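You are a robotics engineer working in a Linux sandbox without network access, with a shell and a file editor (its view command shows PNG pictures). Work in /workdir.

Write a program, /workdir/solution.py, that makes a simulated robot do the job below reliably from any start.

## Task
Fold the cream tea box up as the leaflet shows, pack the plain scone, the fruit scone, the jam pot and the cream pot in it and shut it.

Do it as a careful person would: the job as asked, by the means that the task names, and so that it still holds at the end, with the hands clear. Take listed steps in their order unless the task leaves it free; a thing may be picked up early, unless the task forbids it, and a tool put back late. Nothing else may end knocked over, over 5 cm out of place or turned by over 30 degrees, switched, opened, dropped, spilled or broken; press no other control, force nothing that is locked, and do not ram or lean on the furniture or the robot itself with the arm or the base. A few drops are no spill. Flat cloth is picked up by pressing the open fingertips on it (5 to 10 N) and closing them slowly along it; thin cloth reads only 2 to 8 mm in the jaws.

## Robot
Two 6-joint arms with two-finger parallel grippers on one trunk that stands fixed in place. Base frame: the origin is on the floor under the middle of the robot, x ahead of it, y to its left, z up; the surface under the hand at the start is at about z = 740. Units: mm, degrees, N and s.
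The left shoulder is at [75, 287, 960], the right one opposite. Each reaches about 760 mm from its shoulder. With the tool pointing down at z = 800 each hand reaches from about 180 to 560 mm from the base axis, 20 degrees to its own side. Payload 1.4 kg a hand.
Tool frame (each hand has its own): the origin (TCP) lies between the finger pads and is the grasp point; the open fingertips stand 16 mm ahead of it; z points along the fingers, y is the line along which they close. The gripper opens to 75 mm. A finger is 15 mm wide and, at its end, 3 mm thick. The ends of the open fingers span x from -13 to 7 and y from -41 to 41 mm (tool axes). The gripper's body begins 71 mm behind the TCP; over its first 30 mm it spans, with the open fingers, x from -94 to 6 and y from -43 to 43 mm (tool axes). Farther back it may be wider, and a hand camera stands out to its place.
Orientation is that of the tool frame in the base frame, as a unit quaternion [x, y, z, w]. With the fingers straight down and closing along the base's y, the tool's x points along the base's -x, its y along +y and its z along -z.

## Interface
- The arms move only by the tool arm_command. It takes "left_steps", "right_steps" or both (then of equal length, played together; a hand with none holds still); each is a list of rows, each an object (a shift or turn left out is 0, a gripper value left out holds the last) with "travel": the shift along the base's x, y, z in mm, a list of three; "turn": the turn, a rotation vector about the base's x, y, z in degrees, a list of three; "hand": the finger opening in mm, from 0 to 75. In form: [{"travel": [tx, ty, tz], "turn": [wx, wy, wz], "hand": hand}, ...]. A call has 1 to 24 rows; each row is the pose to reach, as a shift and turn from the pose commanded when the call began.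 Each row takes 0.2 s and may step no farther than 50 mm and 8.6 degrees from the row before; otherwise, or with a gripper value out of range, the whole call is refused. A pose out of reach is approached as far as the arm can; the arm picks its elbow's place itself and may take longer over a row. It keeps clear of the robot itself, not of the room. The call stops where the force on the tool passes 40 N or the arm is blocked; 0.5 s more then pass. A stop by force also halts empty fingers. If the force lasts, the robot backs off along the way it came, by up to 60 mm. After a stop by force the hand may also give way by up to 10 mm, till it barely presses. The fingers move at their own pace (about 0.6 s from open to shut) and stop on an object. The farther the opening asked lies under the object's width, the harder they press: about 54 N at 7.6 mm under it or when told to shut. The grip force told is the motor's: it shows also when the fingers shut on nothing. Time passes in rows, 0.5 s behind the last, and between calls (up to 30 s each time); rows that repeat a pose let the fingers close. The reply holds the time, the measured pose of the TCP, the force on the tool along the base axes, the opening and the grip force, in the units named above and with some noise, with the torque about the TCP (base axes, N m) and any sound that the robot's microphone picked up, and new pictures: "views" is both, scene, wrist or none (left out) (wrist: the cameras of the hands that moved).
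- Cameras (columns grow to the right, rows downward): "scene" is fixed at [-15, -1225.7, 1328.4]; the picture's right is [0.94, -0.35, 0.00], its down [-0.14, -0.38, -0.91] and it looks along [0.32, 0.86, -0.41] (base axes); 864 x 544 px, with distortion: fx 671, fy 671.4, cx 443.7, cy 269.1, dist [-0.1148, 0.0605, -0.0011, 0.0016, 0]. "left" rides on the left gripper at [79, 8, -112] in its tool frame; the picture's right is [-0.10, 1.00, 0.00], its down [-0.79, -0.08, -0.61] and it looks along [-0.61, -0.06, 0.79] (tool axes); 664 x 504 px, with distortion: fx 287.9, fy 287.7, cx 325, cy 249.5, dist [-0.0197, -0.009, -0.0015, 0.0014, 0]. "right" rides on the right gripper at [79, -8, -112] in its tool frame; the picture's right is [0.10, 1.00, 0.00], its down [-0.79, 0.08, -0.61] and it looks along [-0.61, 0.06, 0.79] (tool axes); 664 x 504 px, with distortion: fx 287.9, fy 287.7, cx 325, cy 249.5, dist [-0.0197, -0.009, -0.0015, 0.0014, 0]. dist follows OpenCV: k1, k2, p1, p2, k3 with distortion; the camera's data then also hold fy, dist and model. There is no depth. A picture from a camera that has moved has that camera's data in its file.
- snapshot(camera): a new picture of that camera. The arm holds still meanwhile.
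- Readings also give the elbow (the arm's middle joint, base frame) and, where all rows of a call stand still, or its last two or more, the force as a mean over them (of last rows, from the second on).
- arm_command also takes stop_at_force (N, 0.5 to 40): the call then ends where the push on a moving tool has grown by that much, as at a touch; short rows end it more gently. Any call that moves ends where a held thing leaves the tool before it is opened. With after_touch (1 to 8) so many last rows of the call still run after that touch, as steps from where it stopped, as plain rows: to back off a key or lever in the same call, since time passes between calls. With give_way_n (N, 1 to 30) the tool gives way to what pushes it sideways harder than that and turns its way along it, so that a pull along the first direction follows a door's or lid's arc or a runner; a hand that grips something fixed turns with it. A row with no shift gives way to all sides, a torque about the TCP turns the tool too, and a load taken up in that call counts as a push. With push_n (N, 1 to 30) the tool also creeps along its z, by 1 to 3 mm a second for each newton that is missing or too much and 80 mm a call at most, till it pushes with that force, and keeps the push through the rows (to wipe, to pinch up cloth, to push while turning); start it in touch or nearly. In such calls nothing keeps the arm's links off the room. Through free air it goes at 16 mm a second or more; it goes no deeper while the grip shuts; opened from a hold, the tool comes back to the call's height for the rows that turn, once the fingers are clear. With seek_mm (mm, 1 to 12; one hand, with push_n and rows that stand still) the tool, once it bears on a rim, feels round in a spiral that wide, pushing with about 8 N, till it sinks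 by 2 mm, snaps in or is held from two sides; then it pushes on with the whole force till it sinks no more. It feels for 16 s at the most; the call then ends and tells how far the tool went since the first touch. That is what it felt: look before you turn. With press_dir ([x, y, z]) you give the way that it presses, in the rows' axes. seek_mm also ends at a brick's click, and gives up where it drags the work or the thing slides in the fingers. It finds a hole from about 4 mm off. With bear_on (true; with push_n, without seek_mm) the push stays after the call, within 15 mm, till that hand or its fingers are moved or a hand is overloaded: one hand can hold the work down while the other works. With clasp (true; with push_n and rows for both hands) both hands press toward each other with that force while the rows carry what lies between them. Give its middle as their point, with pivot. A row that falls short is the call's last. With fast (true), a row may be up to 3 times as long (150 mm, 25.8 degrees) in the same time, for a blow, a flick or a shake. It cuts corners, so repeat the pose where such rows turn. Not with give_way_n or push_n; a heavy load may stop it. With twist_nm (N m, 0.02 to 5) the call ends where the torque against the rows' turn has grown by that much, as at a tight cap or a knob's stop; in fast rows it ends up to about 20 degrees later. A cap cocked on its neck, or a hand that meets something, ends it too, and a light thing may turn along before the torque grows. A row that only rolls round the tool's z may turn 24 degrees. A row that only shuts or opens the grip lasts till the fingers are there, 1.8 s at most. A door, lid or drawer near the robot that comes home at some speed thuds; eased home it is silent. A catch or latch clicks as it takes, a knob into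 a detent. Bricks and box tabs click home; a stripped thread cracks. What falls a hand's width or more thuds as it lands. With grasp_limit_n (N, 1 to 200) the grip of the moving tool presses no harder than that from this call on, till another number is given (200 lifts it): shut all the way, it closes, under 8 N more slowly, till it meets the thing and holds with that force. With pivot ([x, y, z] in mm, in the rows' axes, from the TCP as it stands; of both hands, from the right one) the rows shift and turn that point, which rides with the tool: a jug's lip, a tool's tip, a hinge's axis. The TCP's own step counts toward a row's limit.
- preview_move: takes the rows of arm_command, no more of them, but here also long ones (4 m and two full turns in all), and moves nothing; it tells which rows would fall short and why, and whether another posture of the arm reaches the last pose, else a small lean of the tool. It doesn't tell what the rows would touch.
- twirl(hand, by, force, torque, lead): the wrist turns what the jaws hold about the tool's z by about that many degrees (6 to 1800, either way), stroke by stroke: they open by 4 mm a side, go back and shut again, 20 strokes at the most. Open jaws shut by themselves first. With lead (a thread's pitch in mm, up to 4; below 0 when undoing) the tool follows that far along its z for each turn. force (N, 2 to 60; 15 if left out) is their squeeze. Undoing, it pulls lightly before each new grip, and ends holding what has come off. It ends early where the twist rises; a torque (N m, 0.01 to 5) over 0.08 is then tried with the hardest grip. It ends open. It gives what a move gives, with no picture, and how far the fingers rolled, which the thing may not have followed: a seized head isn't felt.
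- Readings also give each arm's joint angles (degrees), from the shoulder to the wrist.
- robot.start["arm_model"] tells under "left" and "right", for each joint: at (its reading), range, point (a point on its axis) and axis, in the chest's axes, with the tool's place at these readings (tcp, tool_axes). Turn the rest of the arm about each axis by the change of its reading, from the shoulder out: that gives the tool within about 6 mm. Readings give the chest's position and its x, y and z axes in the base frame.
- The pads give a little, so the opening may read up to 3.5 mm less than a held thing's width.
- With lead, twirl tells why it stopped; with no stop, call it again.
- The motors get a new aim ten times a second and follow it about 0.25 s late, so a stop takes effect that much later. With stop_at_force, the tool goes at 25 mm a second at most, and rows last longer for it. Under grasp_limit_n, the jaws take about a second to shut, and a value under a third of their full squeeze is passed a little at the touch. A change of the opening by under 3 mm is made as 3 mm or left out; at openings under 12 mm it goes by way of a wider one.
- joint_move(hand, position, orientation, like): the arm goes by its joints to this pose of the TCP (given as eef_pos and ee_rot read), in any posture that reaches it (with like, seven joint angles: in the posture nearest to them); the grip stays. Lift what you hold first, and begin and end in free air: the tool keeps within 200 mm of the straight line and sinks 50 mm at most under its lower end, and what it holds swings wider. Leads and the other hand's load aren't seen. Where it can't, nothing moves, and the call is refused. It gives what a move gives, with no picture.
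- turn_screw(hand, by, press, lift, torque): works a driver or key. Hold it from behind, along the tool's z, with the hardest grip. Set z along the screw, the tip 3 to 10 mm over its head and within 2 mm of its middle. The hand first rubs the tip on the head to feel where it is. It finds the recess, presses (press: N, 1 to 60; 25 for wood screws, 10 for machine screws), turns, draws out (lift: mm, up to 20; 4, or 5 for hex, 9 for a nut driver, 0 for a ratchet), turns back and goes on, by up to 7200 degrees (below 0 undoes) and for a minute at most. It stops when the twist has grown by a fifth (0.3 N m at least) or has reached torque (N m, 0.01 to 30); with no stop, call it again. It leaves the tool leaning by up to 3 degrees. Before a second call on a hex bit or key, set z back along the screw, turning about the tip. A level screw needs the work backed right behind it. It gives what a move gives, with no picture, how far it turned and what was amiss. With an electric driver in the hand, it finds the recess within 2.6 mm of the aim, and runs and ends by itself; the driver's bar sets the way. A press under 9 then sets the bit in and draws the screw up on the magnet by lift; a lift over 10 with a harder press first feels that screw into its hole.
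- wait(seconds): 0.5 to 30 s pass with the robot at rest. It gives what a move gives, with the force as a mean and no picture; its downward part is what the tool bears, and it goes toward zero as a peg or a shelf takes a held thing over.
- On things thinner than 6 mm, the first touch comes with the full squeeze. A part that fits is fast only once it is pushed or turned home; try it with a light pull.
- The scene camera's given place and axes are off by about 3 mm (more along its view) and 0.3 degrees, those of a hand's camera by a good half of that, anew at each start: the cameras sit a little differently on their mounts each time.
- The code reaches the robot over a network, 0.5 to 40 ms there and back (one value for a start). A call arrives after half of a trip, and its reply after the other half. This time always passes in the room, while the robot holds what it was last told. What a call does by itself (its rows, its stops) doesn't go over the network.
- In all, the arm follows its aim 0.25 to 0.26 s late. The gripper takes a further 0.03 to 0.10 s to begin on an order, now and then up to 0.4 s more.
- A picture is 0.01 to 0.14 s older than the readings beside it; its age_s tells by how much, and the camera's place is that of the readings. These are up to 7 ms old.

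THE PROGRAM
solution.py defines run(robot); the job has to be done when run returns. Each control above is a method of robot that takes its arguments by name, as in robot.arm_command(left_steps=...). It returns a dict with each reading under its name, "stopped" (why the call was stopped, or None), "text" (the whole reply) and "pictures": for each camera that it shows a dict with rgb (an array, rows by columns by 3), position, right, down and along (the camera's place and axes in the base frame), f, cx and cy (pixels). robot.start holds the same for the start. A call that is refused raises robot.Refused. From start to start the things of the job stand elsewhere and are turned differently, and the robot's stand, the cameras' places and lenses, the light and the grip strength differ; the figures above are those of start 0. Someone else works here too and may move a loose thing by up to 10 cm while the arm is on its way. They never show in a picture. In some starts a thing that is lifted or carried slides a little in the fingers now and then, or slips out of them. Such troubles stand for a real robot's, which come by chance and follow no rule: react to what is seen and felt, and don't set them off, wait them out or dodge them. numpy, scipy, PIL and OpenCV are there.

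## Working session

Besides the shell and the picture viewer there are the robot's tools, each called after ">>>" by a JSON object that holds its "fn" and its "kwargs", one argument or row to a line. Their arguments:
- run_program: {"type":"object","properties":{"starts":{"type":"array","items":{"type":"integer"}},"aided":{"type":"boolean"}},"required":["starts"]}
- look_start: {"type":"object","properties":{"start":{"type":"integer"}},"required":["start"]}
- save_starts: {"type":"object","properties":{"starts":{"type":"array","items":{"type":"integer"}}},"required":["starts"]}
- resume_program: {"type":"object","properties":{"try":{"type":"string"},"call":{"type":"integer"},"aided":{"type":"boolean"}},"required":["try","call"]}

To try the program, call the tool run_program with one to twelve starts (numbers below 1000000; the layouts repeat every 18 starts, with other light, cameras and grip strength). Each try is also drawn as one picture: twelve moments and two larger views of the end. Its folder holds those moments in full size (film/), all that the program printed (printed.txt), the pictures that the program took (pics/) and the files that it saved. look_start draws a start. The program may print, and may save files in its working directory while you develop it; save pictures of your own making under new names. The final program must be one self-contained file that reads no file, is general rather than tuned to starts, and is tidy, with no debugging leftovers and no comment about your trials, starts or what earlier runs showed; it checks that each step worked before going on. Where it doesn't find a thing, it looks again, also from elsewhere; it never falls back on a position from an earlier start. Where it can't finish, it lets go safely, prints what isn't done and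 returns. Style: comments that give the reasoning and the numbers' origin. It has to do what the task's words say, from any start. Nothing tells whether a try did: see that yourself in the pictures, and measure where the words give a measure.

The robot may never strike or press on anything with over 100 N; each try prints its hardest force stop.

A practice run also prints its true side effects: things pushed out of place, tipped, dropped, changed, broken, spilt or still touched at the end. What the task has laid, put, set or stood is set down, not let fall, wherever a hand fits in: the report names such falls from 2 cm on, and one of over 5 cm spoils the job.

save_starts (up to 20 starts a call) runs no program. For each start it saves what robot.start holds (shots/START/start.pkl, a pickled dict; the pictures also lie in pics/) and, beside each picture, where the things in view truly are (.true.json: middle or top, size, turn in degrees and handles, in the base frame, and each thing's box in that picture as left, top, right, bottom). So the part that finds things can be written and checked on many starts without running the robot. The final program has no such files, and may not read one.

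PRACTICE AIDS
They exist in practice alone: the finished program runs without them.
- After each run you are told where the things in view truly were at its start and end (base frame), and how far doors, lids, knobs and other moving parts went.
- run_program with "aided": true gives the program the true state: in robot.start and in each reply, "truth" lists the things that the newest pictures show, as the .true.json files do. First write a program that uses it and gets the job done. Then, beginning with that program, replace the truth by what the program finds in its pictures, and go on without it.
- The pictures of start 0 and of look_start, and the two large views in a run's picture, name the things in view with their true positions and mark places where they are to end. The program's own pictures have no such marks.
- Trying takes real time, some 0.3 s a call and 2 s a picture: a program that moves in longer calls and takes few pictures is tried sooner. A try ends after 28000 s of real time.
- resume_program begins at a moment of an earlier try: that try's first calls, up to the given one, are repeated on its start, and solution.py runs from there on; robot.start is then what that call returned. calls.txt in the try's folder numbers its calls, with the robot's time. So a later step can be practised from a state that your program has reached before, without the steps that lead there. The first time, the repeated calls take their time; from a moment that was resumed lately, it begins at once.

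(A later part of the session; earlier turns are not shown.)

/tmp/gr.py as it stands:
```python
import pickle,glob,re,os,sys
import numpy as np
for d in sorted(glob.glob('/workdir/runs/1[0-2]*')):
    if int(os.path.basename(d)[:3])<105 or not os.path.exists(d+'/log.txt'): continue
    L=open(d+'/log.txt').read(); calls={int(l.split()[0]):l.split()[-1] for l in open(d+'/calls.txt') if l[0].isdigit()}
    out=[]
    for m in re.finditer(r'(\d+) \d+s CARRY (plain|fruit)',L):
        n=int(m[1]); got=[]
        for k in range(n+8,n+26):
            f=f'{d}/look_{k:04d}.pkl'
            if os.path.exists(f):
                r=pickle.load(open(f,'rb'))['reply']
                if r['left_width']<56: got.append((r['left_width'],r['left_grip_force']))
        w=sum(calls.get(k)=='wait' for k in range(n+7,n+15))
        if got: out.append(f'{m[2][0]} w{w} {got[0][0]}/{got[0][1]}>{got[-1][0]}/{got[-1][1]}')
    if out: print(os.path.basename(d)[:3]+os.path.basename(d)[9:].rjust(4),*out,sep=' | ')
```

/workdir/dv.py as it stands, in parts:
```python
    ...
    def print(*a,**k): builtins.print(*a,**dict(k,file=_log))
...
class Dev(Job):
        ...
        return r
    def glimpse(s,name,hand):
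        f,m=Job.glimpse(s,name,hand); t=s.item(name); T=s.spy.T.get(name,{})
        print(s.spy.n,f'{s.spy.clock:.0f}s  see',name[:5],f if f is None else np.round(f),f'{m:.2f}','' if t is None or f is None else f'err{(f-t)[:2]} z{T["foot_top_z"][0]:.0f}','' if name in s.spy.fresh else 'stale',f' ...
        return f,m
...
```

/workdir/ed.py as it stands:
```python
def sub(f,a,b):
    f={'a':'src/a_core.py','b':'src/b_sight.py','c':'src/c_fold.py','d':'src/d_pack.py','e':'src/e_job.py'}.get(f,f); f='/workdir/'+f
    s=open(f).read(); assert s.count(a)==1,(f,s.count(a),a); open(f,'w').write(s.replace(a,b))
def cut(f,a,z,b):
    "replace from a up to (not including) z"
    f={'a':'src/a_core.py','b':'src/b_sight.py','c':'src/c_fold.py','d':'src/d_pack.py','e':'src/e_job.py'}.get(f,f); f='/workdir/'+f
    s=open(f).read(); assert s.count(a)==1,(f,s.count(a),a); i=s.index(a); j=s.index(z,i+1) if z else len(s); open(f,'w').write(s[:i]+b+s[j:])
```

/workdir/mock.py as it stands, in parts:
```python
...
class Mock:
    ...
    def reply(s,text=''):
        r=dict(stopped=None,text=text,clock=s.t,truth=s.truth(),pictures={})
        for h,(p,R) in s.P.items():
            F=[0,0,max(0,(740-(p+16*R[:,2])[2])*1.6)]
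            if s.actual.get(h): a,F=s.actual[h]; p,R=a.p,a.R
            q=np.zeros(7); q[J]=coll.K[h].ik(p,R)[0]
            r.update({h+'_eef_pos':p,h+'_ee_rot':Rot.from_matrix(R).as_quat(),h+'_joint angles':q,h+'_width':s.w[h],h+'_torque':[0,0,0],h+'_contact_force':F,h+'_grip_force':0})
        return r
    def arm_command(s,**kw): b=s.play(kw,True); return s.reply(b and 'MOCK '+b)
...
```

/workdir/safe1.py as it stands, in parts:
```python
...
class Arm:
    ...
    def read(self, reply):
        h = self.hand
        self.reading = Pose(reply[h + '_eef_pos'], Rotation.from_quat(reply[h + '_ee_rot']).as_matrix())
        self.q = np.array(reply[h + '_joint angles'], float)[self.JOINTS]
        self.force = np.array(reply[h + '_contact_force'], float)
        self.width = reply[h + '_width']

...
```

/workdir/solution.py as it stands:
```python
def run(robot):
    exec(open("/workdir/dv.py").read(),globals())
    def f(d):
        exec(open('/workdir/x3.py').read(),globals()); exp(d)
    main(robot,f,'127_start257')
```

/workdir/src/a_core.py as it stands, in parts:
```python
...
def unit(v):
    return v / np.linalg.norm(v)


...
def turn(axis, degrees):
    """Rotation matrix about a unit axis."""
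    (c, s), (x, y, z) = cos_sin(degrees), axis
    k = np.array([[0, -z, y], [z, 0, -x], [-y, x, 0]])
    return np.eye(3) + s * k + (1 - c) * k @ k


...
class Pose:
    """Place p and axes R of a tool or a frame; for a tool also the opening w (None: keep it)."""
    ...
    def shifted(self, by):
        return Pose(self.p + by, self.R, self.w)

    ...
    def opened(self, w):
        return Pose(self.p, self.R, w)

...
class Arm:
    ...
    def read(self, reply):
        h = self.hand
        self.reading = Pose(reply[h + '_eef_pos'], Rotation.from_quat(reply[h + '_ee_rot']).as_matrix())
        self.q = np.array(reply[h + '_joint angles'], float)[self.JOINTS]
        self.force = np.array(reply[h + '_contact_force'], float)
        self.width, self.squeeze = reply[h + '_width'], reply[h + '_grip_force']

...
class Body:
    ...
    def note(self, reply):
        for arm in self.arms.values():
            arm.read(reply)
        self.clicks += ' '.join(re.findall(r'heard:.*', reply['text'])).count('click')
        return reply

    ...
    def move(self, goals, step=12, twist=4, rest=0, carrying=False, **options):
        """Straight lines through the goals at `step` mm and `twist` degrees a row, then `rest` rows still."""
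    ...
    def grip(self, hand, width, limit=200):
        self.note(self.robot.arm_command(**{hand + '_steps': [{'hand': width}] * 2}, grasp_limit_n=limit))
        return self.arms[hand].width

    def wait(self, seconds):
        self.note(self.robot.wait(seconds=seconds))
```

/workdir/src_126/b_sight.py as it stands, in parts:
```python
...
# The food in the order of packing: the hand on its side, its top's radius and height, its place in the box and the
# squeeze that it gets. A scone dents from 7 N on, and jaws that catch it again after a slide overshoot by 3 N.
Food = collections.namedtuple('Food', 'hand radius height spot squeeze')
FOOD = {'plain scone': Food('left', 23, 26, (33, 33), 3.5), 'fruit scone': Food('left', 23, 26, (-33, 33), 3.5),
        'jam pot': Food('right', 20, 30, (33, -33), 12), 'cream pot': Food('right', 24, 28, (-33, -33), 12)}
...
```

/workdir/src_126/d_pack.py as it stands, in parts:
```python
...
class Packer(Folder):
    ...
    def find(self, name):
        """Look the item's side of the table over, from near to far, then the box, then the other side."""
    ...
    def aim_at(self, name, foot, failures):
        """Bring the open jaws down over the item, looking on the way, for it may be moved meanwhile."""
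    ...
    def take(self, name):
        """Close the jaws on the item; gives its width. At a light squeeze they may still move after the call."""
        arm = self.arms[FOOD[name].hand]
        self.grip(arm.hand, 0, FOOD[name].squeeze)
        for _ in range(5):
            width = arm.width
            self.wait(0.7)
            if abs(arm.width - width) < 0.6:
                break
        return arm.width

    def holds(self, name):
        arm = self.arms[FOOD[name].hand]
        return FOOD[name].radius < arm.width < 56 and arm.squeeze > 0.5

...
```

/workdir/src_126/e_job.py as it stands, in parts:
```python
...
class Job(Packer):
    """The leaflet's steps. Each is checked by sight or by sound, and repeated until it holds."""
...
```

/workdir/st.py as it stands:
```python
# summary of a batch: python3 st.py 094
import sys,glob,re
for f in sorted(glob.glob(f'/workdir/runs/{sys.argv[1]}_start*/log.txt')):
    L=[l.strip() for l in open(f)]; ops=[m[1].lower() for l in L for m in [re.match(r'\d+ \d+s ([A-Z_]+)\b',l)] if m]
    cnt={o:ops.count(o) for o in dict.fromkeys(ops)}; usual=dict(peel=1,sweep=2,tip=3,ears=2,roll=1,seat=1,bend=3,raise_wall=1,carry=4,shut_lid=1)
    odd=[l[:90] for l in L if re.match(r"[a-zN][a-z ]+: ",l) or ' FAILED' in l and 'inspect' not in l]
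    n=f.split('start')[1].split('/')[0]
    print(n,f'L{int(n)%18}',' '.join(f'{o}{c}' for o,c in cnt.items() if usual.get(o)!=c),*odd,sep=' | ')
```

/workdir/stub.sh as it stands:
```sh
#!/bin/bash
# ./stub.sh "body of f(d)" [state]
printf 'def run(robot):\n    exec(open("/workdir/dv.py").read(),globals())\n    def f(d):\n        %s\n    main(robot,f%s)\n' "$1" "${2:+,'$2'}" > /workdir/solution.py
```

```bash
cd /workdir
cat > x3.py <<'EOF'
def exp(d):
    rng=np.random.default_rng(2); h='left'; a=d.arms[h]
    for name,limits in (('plain scone',[1.5]*60),('fruit scone',[2]*60)):
        foot=d.find(name); grasp,putting=d.aim_at(name,foot,0)
        d.move({h:[grasp.shifted(34*Z),grasp]},step=8,rest=1); out=[]
        for i,limit in enumerate(limits):
            g=grasp.shifted(grasp.R[:,1]*rng.uniform(-3,3)); d.move({h:g.opened(rng.uniform(62,75))},rest=2,grasp_limit_n=200)
            r=d.note(d.robot.arm_command(left_steps=[{'hand':0}]*2,grasp_limit_n=limit))
            Job.wait(d,2); out.append(f'{a.width}/{a.squeeze}'+('STOP' if r['stopped'] else ''))
            d.grip(h,62)
        print(name,*out)
        d.grip(h,75); d.move({h:grasp.shifted(65*Z)})
EOF
grep -n "CARRY plain" -B3 runs/125_start245/log.txt runs/125_start249/log.txt runs/113_start225/log.txt | cut -c1-110; ./stub.sh "exec(open('/workdir/x3.py').read(),globals()); exp(d)" 125_start245
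```

```text
runs/125_start245/log.txt-79-      held FL=96 F [-0.   1.3 23.5] [ 0.3 -3.2  1.6]
runs/125_start245/log.txt-80-368 680s    inspect  [92 96] box[381.8  37.1] -5.3 err[-0.2 -0.8] -0.3 LID=5/6 FL
runs/125_start245/log.txt-81-373 690s  see plain [468. 404. 745.] 0.92 err[-8.6 -2.8] z745  
runs/125_start245/log.txt:82:373 690s CARRY plain scone 0
--
runs/125_start249/log.txt-70-329 637s  see plain [361. 400. 745.] 0.76 err[ 81.3 -22.3] z745  
runs/125_start249/log.txt-71-332 638s  see plain None 0.24   
runs/125_start249/log.txt-72-335 641s  see plain [277. 419. 745.] 0.97 err[-2.9 -3.4] z745  
runs/125_start249/log.txt:73:335 641s CARRY plain scone 0
--
runs/113_start225/log.txt-162-   ! 371 arm_command ['stops so far: 1, the hardest at 50 N']
runs/113_start225/log.txt-163-   ! 373 arm_command ['stops so far: 1, the hardest at 50 N']
runs/113_start225/log.txt-164-374 708s  see plain [464. 460. 745.] 0.94 err[-12.4  -2.5] z745  
runs/113_start225/log.txt:165:374 708s CARRY plain scone 0
```

>>> {"fn": "resume_program", "kwargs": {
  "try": "125_start245",
  "call": 368,
  "aided": true
}}

```text
start 245: the program ran to its end; ended at 1593 s after 506 calls; force stops 0; side effects: ct plain broken; picture: runs/133_start245/film.png
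truly, at the start (base frame, mm): cream tea box middle [479.0, 52.0, 741.0], turned 150.0 degrees; plain scone middle [481.0, 409.0, 760.0], turned -23.0 degrees; cream tea box inside top [478.0, 51.0, 743.0], turned 150.0 degrees; fruit scone middle [398.0, 444.0, 760.0], turned 17.0 degrees; jam pot middle [559.0, -417.0, 760.0], turned -17.0 degrees; cream pot middle [585.0, -331.0, 759.0], turned -17.0 degrees; cream tea box lid middle [370.0, -135.0, 741.0], turned to 0.0 degrees (shut 90.0, open 0.0); cream tea box lid flap middle [319.0, -222.0, 741.0], turned to 0.0 degrees (shut 90.0, open 0.0); cream tea box left lid wing middle [451.0, -186.0, 741.0], turned to 0.0 degrees (shut 90.0, open 0.0); cream tea box right lid wing middle [286.0, -88.0, 741.0], turned to 0.0 degrees (shut 90.0, open 0.0); cream tea box back wall middle [423.0, -44.0, 741.0], turned to -0.0 degrees (shut 90.0, open 0.0); cream tea box right front ear middle [445.0, 203.0, 741.0], turned to -0.0 degrees (shut 90.0, open 0.0); cream tea box right side middle [388.0, 105.0, 741.0], turned to 0.0 degrees (shut 90.0, open 0.0); cream tea box left back ear middle [514.0, -96.0, 741.0], turned to 0.0 degrees (shut 90.0, open 0.0); cream tea box right back ear middle [333.0, 10.0, 741.0], turned to 0.0 degrees (shut 90.0, open 0.0); cream tea box front wall middle [535.0, 148.0, 741.0], turned to -0.0 degrees (shut 90.0, open 0.0)
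truly, at the end (base frame, mm): cream tea box middle [386.0, 40.0, 741.0], turned 175.0 degrees; plain scone middle [488.0, 412.0, 760.0], turned -13.0 degrees; cream tea box inside top [386.0, 39.0, 743.0], turned 175.0 degrees; fruit scone middle [418.0, 453.0, 760.0], turned 27.0 degrees; jam pot middle [559.0, -417.0, 760.0], turned -17.0 degrees; cream pot middle [585.0, -331.0, 759.0], turned -17.0 degrees; scone tray middle [440.0, 427.0, 745.0], turned 67.0 degrees; cream tea box lid flap middle [365.0, -195.0, 906.0], turned to 56.0 degrees (shut 90.0, open 0.0); cream tea box lid middle [370.0, -140.0, 829.0], turned to 5.5 degrees (shut 90.0, open 0.0); cream tea box right lid wing middle [291.0, -123.0, 843.0], turned to 90.0 degrees (shut 90.0, open 0.0); cream tea box back wall middle [376.0, -65.0, 755.0], turned to 40.2 degrees (shut 90.0, open 0.0); cream tea box wall top middle [393.0, 126.0, 785.0], turned to 88.8 degrees (shut 90.0, open 0.0); cream tea box front wall middle [394.0, 129.0, 763.0], turned to 89.3 degrees (shut 90.0, open 0.0); cream tea box right front ear middle [336.0, 131.0, 763.0], turned to 89.5 degrees (shut 90.0, open 0.0); cream tea box right back ear middle [318.0, -40.0, 763.0], turned to 88.6 degrees (shut 90.0, open 0.0); cream tea box inner wall middle [393.0, 122.0, 763.0], turned to 90.3 degrees (shut 90.0, open 0.0)
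truly, parts that move: cream tea box lid turns from 90 (shut) to 0 (open) degrees: 0 at the start, -1.4 to 17.6 on the way, 5.5 at the end; cream tea box lid flap turns from 90 (shut) to 0 (open) degrees: 0 at the start, -2.4 to 96 on the way, 56 at the end; cream tea box left lid wing turns from 90 (shut) to 0 (open) degrees: 0 at the start, 0 to 151.5 on the way, 90.3 at the end; cream tea box right lid wing turns from 90 (shut) to 0 (open) degrees: 0 at the start, 0 to 151.1 on the way, 90 at the end; cream tea box back wall turns from 90 (shut) to 0 (open) degrees: -0 at the start, -1.7 to 90.6 on the way, 40.2 at the end; cream tea box right front ear turns from 90 (shut) to 0 (open) degrees: -0 at the start, -26.1 to 138.5 on the way, 89.5 at the end; cream tea box right side turns from 90 (shut) to 0 (open) degrees: 0 at the start, -0.9 to 145.3 on the way, 89.4 at the end; cream tea box left back ear turns from 90 (shut) to 0 (open) degrees: 0 at the start, -28.4 to 157.1 on the way, 92.5 at the end
done
```

```bash
cd /workdir && cut -c1-700 $(ls -d runs/* | tail -1)/log.txt; sed -n 62,82p runs/125_start249/log.txt | cut -c1-150
```

```text
resumed inspect 680.4 680.5
373 686s  see plain [467. 405. 745.] 0.93 err[-9.2 -2.4] z745  
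377 688s  see plain [473. 403. 745.] 0.97 err[-3.6 -3.7] z745  
379 690s  see plain [473. 403. 745.] 0.94 err[-2.9 -3.9] z745  
plain scone 35.0/13.6 38.8/3.3 40.9/2.1 40.3/1.7 36.3/5.3 41.2/1.0 42.5/1.4 38.4/3.9 38.4/3.7 40.9/1.5 40.3/1.7 42.5/0.5 40.9/1.5 38.8/3.3 35.0/5.9 39.4/2.2 40.9/1.5 39.1/2.1 39.7/1.3 39.1/2.2 37.8/3.5 40.9/1.0 36.9/4.5 39.4/2.3 40.6/1.8 39.1/2.4 37.8/3.5 40.9/0.7 36.9/3.9 41.2/0.9 39.4/1.5 35.3/6.1 40.6/1.3 40.9/1.1 39.1/2.1 36.9/3.8 32.5/5.8 38.1/1.4 36.3/2.3 35.0/3.8 38.1/0.9 38.4/0.9 31.0/12.5 35.6/2.1 36.0/1.4 37.5/1.3 34.1/4.0 34.7/3.3 34.7/2.8 37.8/1.0 31.9/6.1 33.5/4.3 35.6/2.4 30.7/6.6 36.0/1.5 27.6/19.1 33.5/1.7 30.4/4.2 28.5/6.9 33.8/1.2
625 1159s  see fruit [388. 441. 745.] 0.96 err[-5.2 -0.7] z745  
629 1162s  see fruit [391. 442. 745.] 0.97 err[-2.1 -0. ] z745  
631 1163s  see fruit [392. 440. 745.] 0.97 err[-1.2 -1.7] z745  
fruit scone 44.3/2.5 43.1/2.7 44.6/1.4 44.3/2.7 45.6/0.7 44.0/2.2 42.8/2.2 43.4/2.1 43.1/2.7 43.4/1.9 43.1/2.6 43.7/2.0 44.0/1.6 42.2/3.6 42.8/2.6 43.4/2.3 42.2/2.7 42.8/2.8 41.9/3.0 42.5/2.9 43.4/1.9 42.2/3.2 42.8/3.0 43.4/2.7 43.1/2.6 42.8/3.2 42.5/2.8 43.1/2.6 43.7/2.4 42.5/2.9 43.1/2.9 43.7/2.6 45.0/1.4 42.8/3.0 43.4/2.8 43.7/2.3 43.4/2.2 42.8/3.1 42.5/2.9 43.1/2.9 42.8/2.7 42.5/2.7 43.1/2.7 43.7/2.3 43.1/2.5 42.2/2.9 42.8/2.3 42.5/2.9 43.1/2.6 43.4/2.2 42.2/2.9 42.8/2.6 42.5/3.1 42.5/2.7 43.1/2.3 41.9/3.5 42.5/2.4 42.5/2.9 45.0/1.6 42.2/1.7
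284 527s BEND far wing 1 154 0
288 536s    approach  [80 48] box[388.3  44.5] -5.7 err[ 0.8 -1.7] 0.5 BW=42/37~ LID=2/9~
      held LID=11 LW=152 F [ 0.5  2.4 23.1] [ 1.  -0.   1.5]
304 580s    inspect  [94 89] box[388.5  43.6] -5.7 err[ 1.1 -2.5] 0.5 BW=43/41~ LID=2/3 LW=91/91
304 580s BEND flap 1 98
308 589s    approach  [80 39] box[388.3  44.5] -5.7 err[ 0.9 -1.7] 0.5 BW=43/36~ LID=2/9~ RW=87/90?
      held FL=96 F [ 0.5 -0.4 24.1] [-2.  -1.6  0.7]
324 627s    inspect  [94 91] box[388.8  43.8] -5.7 err[ 1.4 -2.3] 0.5 BW=40/39~ LID=5/5 FL=56/56 RW=91/90
329 637s  see plain [361. 400. 745.] 0.76 err[ 81.3 -22.3] z745  
332 638s  see plain None 0.24   
335 641s  see plain [277. 419. 745.] 0.97 err[-2.9 -3.4] z745  
335 641s CARRY plain scone 0
339 643s  see plain [277. 419. 745.] 0.96 err[-2.9 -2.8] z745  
341 644s  see plain [277. 419. 745.] 0.96 err[-2.5 -2.7] z745  
350 657s    carry  [81 86] box[388.6  43.8] -5.7 err[ 1.2 -2.4] 0.5 LID=5/0~
351    bear z 83 w 40.1 [  1.  -0. -24.] tilt 1 
352    bear z 54 w 40.1 [  1.  -0. -23.] tilt 1 
353    slid 15 true 17 w 40.1 44.6
358 664s    stow  [78 87] box[388.4  43.8] -5.7 err[ 1.  -2.4] 0.5 LID=5/0~
358 664s  see plain [425.  73. 743.] 0.98 err[-0.  -0.8] z743  
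361 668s  see fruit [361. 400. 745.] 0.97 err[-6.5 -2. ] z745  
```

```bash
cd /workdir
cat > x3.py <<'EOF'
def exp(d,limits,n=60,seed=3):
    rng=np.random.default_rng(seed); h='left'; a=d.arms[h]
    for name,limit in zip(('plain scone','fruit scone'),limits):
        foot=d.find(name); out=[]
        for i in range(n):
            if i%6==0:
                if i: d.move({h:grasp.shifted(45*Z).opened(75)})
                grasp,putting=d.aim_at(name,foot,0); foot=grasp.p-21*Z
                d.move({h:[grasp.shifted(34*Z),grasp]},step=8,rest=1)
            g=Pose(grasp.p+grasp.R[:,1]*rng.uniform(-3,3)+unit(grasp.R[:,0]*(1,1,0))*rng.uniform(-3,3),turn(Z,rng.uniform(-12,12))@grasp.R)
            d.move({h:g.opened(75)},rest=2,grasp_limit_n=200)
            r=d.note(d.robot.arm_command(left_steps=[{'hand':0}]*2,grasp_limit_n=limit)); w=a.width
            Job.wait(d,3); out.append(f'{a.width}'+(f'<{w}' if w-a.width>1 else '')+('STOP' if r['stopped'] else ''))
            w=a.width; d.grip(h,62)
            if w<38: break
        print('RES',name,limit,*out)
        d.grip(h,75); d.move({h:grasp.shifted(65*Z)})
EOF
./stub.sh "exec(open('/workdir/x3.py').read(),globals()); exp(d,(2,1.5))" 125_start245
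```

```text
(no output)
```

>>> {"fn": "resume_program", "kwargs": {
  "try": "125_start245",
  "call": 368,
  "aided": true
}}

```text
start 245: the program ran to its end; ended at 1877 s after 650 calls; force stops 0; side effects: none; picture: runs/134_start245/film.png
truly, at the start (base frame, mm): cream tea box middle [479.0, 52.0, 741.0], turned 150.0 degrees; plain scone middle [481.0, 409.0, 760.0], turned -23.0 degrees; cream tea box inside top [478.0, 51.0, 743.0], turned 150.0 degrees; fruit scone middle [398.0, 444.0, 760.0], turned 17.0 degrees; jam pot middle [559.0, -417.0, 760.0], turned -17.0 degrees; cream pot middle [585.0, -331.0, 759.0], turned -17.0 degrees; cream tea box lid middle [370.0, -135.0, 741.0], turned to 0.0 degrees (shut 90.0, open 0.0); cream tea box lid flap middle [319.0, -222.0, 741.0], turned to 0.0 degrees (shut 90.0, open 0.0); cream tea box left lid wing middle [451.0, -186.0, 741.0], turned to 0.0 degrees (shut 90.0, open 0.0); cream tea box right lid wing middle [286.0, -88.0, 741.0], turned to 0.0 degrees (shut 90.0, open 0.0); cream tea box back wall middle [423.0, -44.0, 741.0], turned to -0.0 degrees (shut 90.0, open 0.0); cream tea box right front ear middle [445.0, 203.0, 741.0], turned to -0.0 degrees (shut 90.0, open 0.0); cream tea box right side middle [388.0, 105.0, 741.0], turned to 0.0 degrees (shut 90.0, open 0.0); cream tea box left back ear middle [514.0, -96.0, 741.0], turned to 0.0 degrees (shut 90.0, open 0.0); cream tea box right back ear middle [333.0, 10.0, 741.0], turned to 0.0 degrees (shut 90.0, open 0.0); cream tea box front wall middle [535.0, 148.0, 741.0], turned to -0.0 degrees (shut 90.0, open 0.0)
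truly, at the end (base frame, mm): cream tea box middle [386.0, 40.0, 741.0], turned 175.0 degrees; plain scone middle [472.0, 460.0, 760.0], turned -15.0 degrees; cream tea box inside top [386.0, 39.0, 743.0], turned 175.0 degrees; fruit scone middle [404.0, 492.0, 760.0], turned 19.0 degrees; jam pot middle [559.0, -417.0, 760.0], turned -17.0 degrees; cream pot middle [585.0, -331.0, 759.0], turned -17.0 degrees; scone tray middle [437.0, 459.0, 745.0], turned 64.0 degrees; cream tea box lid flap middle [365.0, -195.0, 906.0], turned to 56.0 degrees (shut 90.0, open 0.0); cream tea box lid middle [370.0, -140.0, 829.0], turned to 5.5 degrees (shut 90.0, open 0.0); cream tea box right lid wing middle [291.0, -123.0, 843.0], turned to 90.0 degrees (shut 90.0, open 0.0); cream tea box back wall middle [376.0, -65.0, 755.0], turned to 40.2 degrees (shut 90.0, open 0.0); cream tea box right back ear middle [318.0, -40.0, 763.0], turned to 88.6 degrees (shut 90.0, open 0.0); cream tea box left back ear middle [438.0, -49.0, 763.0], turned to 92.5 degrees (shut 90.0, open 0.0); preserves tray middle [572.0, -374.0, 745.0], turned -17.0 degrees; cream tea box front wall middle [394.0, 129.0, 763.0], turned to 89.3 degrees (shut 90.0, open 0.0); cream tea box wall top middle [393.0, 126.0, 785.0], turned to 88.8 degrees (shut 90.0, open 0.0)
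truly, parts that move: cream tea box lid turns from 90 (shut) to 0 (open) degrees: 0 at the start, 0 to 5.5 on the way, 5.5 at the end; cream tea box lid flap turns from 90 (shut) to 0 (open) degrees: 0 at the start, 0 to 56 on the way, 56 at the end; cream tea box left lid wing turns from 90 (shut) to 0 (open) degrees: 0 at the start, 0 to 90.3 on the way, 90.3 at the end; cream tea box right lid wing turns from 90 (shut) to 0 (open) degrees: 0 at the start, 0 to 90 on the way, 90 at the end; cream tea box back wall turns from 90 (shut) to 0 (open) degrees: -0 at the start, -0 to 40.2 on the way, 40.2 at the end; cream tea box right front ear turns from 90 (shut) to 0 (open) degrees: -0 at the start, -0 to -0 on the way, -0 at the end; cream tea box right side turns from 90 (shut) to 0 (open) degrees: 0 at the start, 0 to 89.4 on the way, 89.4 at the end; cream tea box left back ear turns from 90 (shut) to 0 (open) degrees: 0 at the start, 0 to 92.5 on the way, 92.5 at the end
done
```

```bash
cd /workdir && grep -v " see " $(ls -d runs/* | tail -1)/log.txt | cut -c1-700
```

```text
resumed inspect 680.4 680.5
RES plain scone 2 44.6 42.2 44.6 40.3 44.6 43.4 43.7 44.3 44.6 42.5 44.6 44.6 44.0 44.6 42.5<46.8 44.6 44.6 44.0 44.6 44.6 42.5 44.6 44.3 44.3 44.3 44.3 44.3 44.6 44.0 43.4 44.0 44.6 42.5 44.6 44.0 44.6 44.3 44.6 44.6 42.2<46.8 44.6 44.0 43.4 44.6 44.0 43.7 43.1 44.3 44.3 43.4 44.0 44.6 44.3 44.3 44.6 44.0 43.4 41.9 44.6 44.0
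RES fruit scone 1.5 44.6 44.6 44.6 44.6 44.6 44.3 44.6 44.6 44.6 43.1 44.6 44.3 44.6 43.1 44.6 44.3 44.3 44.6 44.6 44.0 44.3 45.3 44.3 44.6 44.3 44.3 44.6 44.3 44.6 44.6 44.0 44.6 46.8 42.2 44.3 44.6 44.6 44.3 44.6 45.9 43.4 44.6 44.0 44.3 44.3 44.6 45.6 44.6 43.4 44.6 44.3 44.6 43.7 44.3 44.3 44.6 44.6 44.3 44.6 44.3
```

```bash
cd /workdir && cat > /tmp/e1.py <<'EOF'
exec(open('/workdir/ed.py').read())
sub('b','''A scone dents from 7 N on, and jaws that catch it again after a slide overshoot by 3 N.''','''A scone dents from 7 N on, and the jaws overshoot a light squeeze by up to 4 N.''')
sub('b','''(33, 33), 3.5), 'fruit scone': Food('left', 23, 26, (-33, 33), 3.5),''','''(33, 33), 2), 'fruit scone': Food('left', 23, 26, (-33, 33), 2),''')
sub('d','''        arm = self.arms[FOOD[name].hand]
        return FOOD[name].radius < arm.width < 56 and arm.squeeze > 0.5
''','''        """Whether the jaws, which go on closing when empty, stand at about the item's width."""
        return FOOD[name].radius < self.arms[FOOD[name].hand].width < 56
''')
EOF
python3 /tmp/e1.py; grep -n "squeeze" src/*.py
./stub.sh "whole(d,'pack','pack')" 125_start249
```

```text
src/a_core.py:132:        self.width, self.squeeze = reply[h + '_width'], reply[h + '_grip_force']
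src/b_sight.py:119:# squeeze that it gets. A scone dents from 7 N on, and the jaws overshoot a light squeeze by up to 4 N.
src/b_sight.py:120:Food = collections.namedtuple('Food', 'hand radius height spot squeeze')
src/d_pack.py:118:        """Close the jaws on the item; gives its width. At a light squeeze they may still move after the call."""
src/d_pack.py:120:        self.grip(arm.hand, 0, FOOD[name].squeeze)
```

>>> {"fn": "resume_program", "kwargs": {
  "try": "125_start249",
  "call": 324,
  "aided": true
}}

```text
start 249: the program ran to its end; ended at 766 s after 126 calls; force stops 0; side effects: none; picture: runs/135_start249/film.png
truly, at the start (base frame, mm): cream tea box middle [349.0, 75.0, 741.0], turned -160.0 degrees; plain scone middle [282.0, 422.0, 760.0], turned 167.0 degrees; cream tea box inside top [350.0, 74.0, 743.0], turned -160.0 degrees; fruit scone middle [370.0, 402.0, 760.0], turned -153.0 degrees; jam pot middle [317.0, -351.0, 760.0], turned -123.0 degrees; cream pot middle [392.0, -400.0, 759.0], turned -123.0 degrees; cream tea box wall top middle [304.0, 203.0, 741.0], turned to 0.0 degrees (shut 90.0, open 0.0); cream tea box front wall middle [312.0, 180.0, 741.0], turned to -0.0 degrees (shut 90.0, open 0.0); cream tea box inner wall middle [296.0, 226.0, 741.0], turned to 0.0 degrees (shut 90.0, open 0.0); cream tea box left front ear middle [411.0, 217.0, 741.0], turned to -0.0 degrees (shut 90.0, open 0.0); cream tea box right front ear middle [212.0, 146.0, 741.0], turned to -0.0 degrees (shut 90.0, open 0.0); cream tea box right back ear middle [287.0, -64.0, 741.0], turned to 0.0 degrees (shut 90.0, open 0.0); cream tea box left side middle [449.0, 111.0, 741.0], turned to 0.0 degrees (shut 90.0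, open 0.0); cream tea box right lid wing middle [333.0, -163.0, 741.0], turned to 0.0 degrees (shut 90.0, open 0.0); cream tea box right side middle [250.0, 40.0, 741.0], turned to 0.0 degrees (shut 90.0, open 0.0); cream tea box back wall middle [387.0, -29.0, 741.0], turned to -0.0 degrees (shut 90.0, open 0.0)
truly, at the end (base frame, mm): cream tea box middle [389.0, 46.0, 741.0], turned 174.0 degrees; plain scone middle [427.0, 74.0, 758.0], turned 98.0 degrees; cream tea box inside top [389.0, 44.0, 743.0], turned 174.0 degrees; fruit scone middle [362.0, 80.0, 758.0], turned 148.0 degrees; jam pot middle [419.0, 7.0, 758.0], turned -107.0 degrees; cream pot middle [352.0, 15.0, 757.0], turned -102.0 degrees; cream tea box lid flap middle [364.0, -191.0, 904.0], turned to 56.0 degrees (shut 90.0, open 0.0); cream tea box right lid wing middle [292.0, -117.0, 842.0], turned to 90.2 degrees (shut 90.0, open 0.0); cream tea box lid middle [370.0, -135.0, 828.0], turned to 5.3 degrees (shut 90.0, open 0.0); cream tea box right side middle [306.0, 55.0, 763.0], turned to 89.5 degrees (shut 90.0, open 0.0); cream tea box left lid wing middle [450.0, -134.0, 842.0], turned to 90.9 degrees (shut 90.0, open 0.0); cream tea box wall top middle [398.0, 131.0, 785.0], turned to 89.0 degrees (shut 90.0, open 0.0); cream tea box right back ear middle [321.0, -34.0, 763.0], turned to 87.3 degrees (shut 90.0, open 0.0); cream tea box inner wall middle [398.0, 128.0, 763.0], turned to 90.1 degrees (shut 90.0, open 0.0); cream tea box front wall middle [399.0, 135.0, 763.0], turned to 89.3 degrees (shut 90.0, open 0.0); cream tea box back wall middle [378.0, -59.0, 755.0], turned to 39.4 degrees (shut 90.0, open 0.0)
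truly, parts that move: cream tea box wall top turns from 90 (shut) to 0 (open) degrees: 0 at the start, 0 to 97.5 on the way, 89 at the end; cream tea box front wall turns from 90 (shut) to 0 (open) degrees: -0 at the start, -0.1 to 90.5 on the way, 89.3 at the end; cream tea box inner wall turns from 90 (shut) to 0 (open) degrees: 0 at the start, 0 to 109.9 on the way, 90.1 at the end; cream tea box left front ear turns from 90 (shut) to 0 (open) degrees: -0 at the start, -27.9 to 145 on the way, 89.5 at the end; cream tea box right front ear turns from 90 (shut) to 0 (open) degrees: -0 at the start, -28.4 to 140.6 on the way, 89.5 at the end; cream tea box right back ear turns from 90 (shut) to 0 (open) degrees: 0 at the start, -28.4 to 147.6 on the way, 87.3 at the end; cream tea box left side turns from 90 (shut) to 0 (open) degrees: 0 at the start, 0 to 146.6 on the way, 89 at the end; cream tea box right lid wing turns from 90 (shut) to 0 (open) degrees: 0 at the start, 0 to 151.4 on the way, 90.2 at the end
done
```

```bash
cd /workdir && python3 lg.py $(ls runs | tail -1); python3 /tmp/gr.py | tail -1
```

```text
resumed i 627.2 627.2 | 329 see plain [361 399 745] 0.76 | 332 see plain None 0.23 | 335 see plain [276 419 745] 0.97 | 335 CARRY plain scone 0 | 339 see plain [277 419 745] 0.95 | 341 see plain [277 419 745] 0.95 | 350 glance [79 87] (388,43) -5.7 RS=90/90 LS=90/89 RFE=90/90 LFE=90/90 RBE=88/87? LBE=94/94 FW=89/89 WT=88/89 IW=91/90 BW=42/39 LID=3/0~ FL=57/56 RW=91/90? LW=91/91? | 358 glance [87 89] (388,43) -5.7 | 358 see plain [425 74 743] 0.99 | 361 see fruit [362 400 745] 0.96 | 361 CARRY fruit scone 0 | 365 see fruit [364 399 745] 0.93 | 367 see fruit [365 399 745] 0.92 | 376 glance [82 83] (388,43) -5.6 | 384 glance [76 82] (388,43) -5.6 RBE=86/87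 | 384 see fruit [360 78 743] 0.94 | 389 see jam p [318 -353 745] 0.92 | 389 CARRY jam pot 0 | 393 see jam p [318 -351 745] 0.84 | 395 see jam p [318 -351 745] 0.84 | 407 glance [72 81] (388,43) -5.6 LID=3/5? LW=89/91 | 415 glance [81 87] (388,44) -5.6 RBE=89/87 LW=92/91 | 415 see jam p [418 6 743] 0.94 | 418 see cream [393 -401 745] 0.81 | 418 CARRY cream pot 0 | 422 see cream [393 -400 745] 0.98 | 424 see cream [393 -400 745] 0.97 | 436 glance [82 85] (388,44) -5.7 | 444 glance [84 88] (388,44) -5.7 | 444 see cream [352 13 743] 1.00 | 448 i [94 93] (389,44) -5.6 | 449 see plain [424 73 743] 0.93 | 449 see fruit [361 77 743] 0.94 | 449 see jam p [419 5 743] 0.89 | 449 see cream [352 13 743] 0.97 | END (389,44) -5.6 RS=90/90 LS=90/89? RFE=90/90 LFE=90/90? RBE=88/87 LBE=94/94? FW=89/89 WT=88/89 IW=91/90 BW=40/39~ LID=5/5 FL=56/56 RW=91/90 LW=91/91
128 257 | p w5 32.7/6.8>32.7/6.9 | f w2 43.5/2.3>43.5/2.7
```

```bash
cd /workdir && cat > /tmp/e1.py <<'EOF'
exec(open('/workdir/ed.py').read())
sub('a','''self.width, self.squeeze = reply[h + '_width'], reply[h + '_grip_force']''','''self.width = reply[h + '_width']''')
s=open('/workdir/dv.py').read()
s=s.replace("    def glimpse(s,name,hand):","    def take(s,name):\n        w=Job.take(s,name); print(s.spy.n,'   took',name[:5],w); return w\n    def glimpse(s,name,hand):")
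open('/workdir/dv.py','w').write(s)
s=open('/workdir/st.py').read()
s=s.replace("*odd,sep=' | ')","*odd,' '.join(l.split()[-1] for l in L if ' took ' in l),*[l for l in L if ' slid ' in l],L[-2][:14],sep=' | ')")
open('/workdir/st.py','w').write(s)
EOF
python3 /tmp/e1.py; rm -rf src_135; cp -r src src_135; ./stub.sh "whole(d)"
```

```text
(no output)
```

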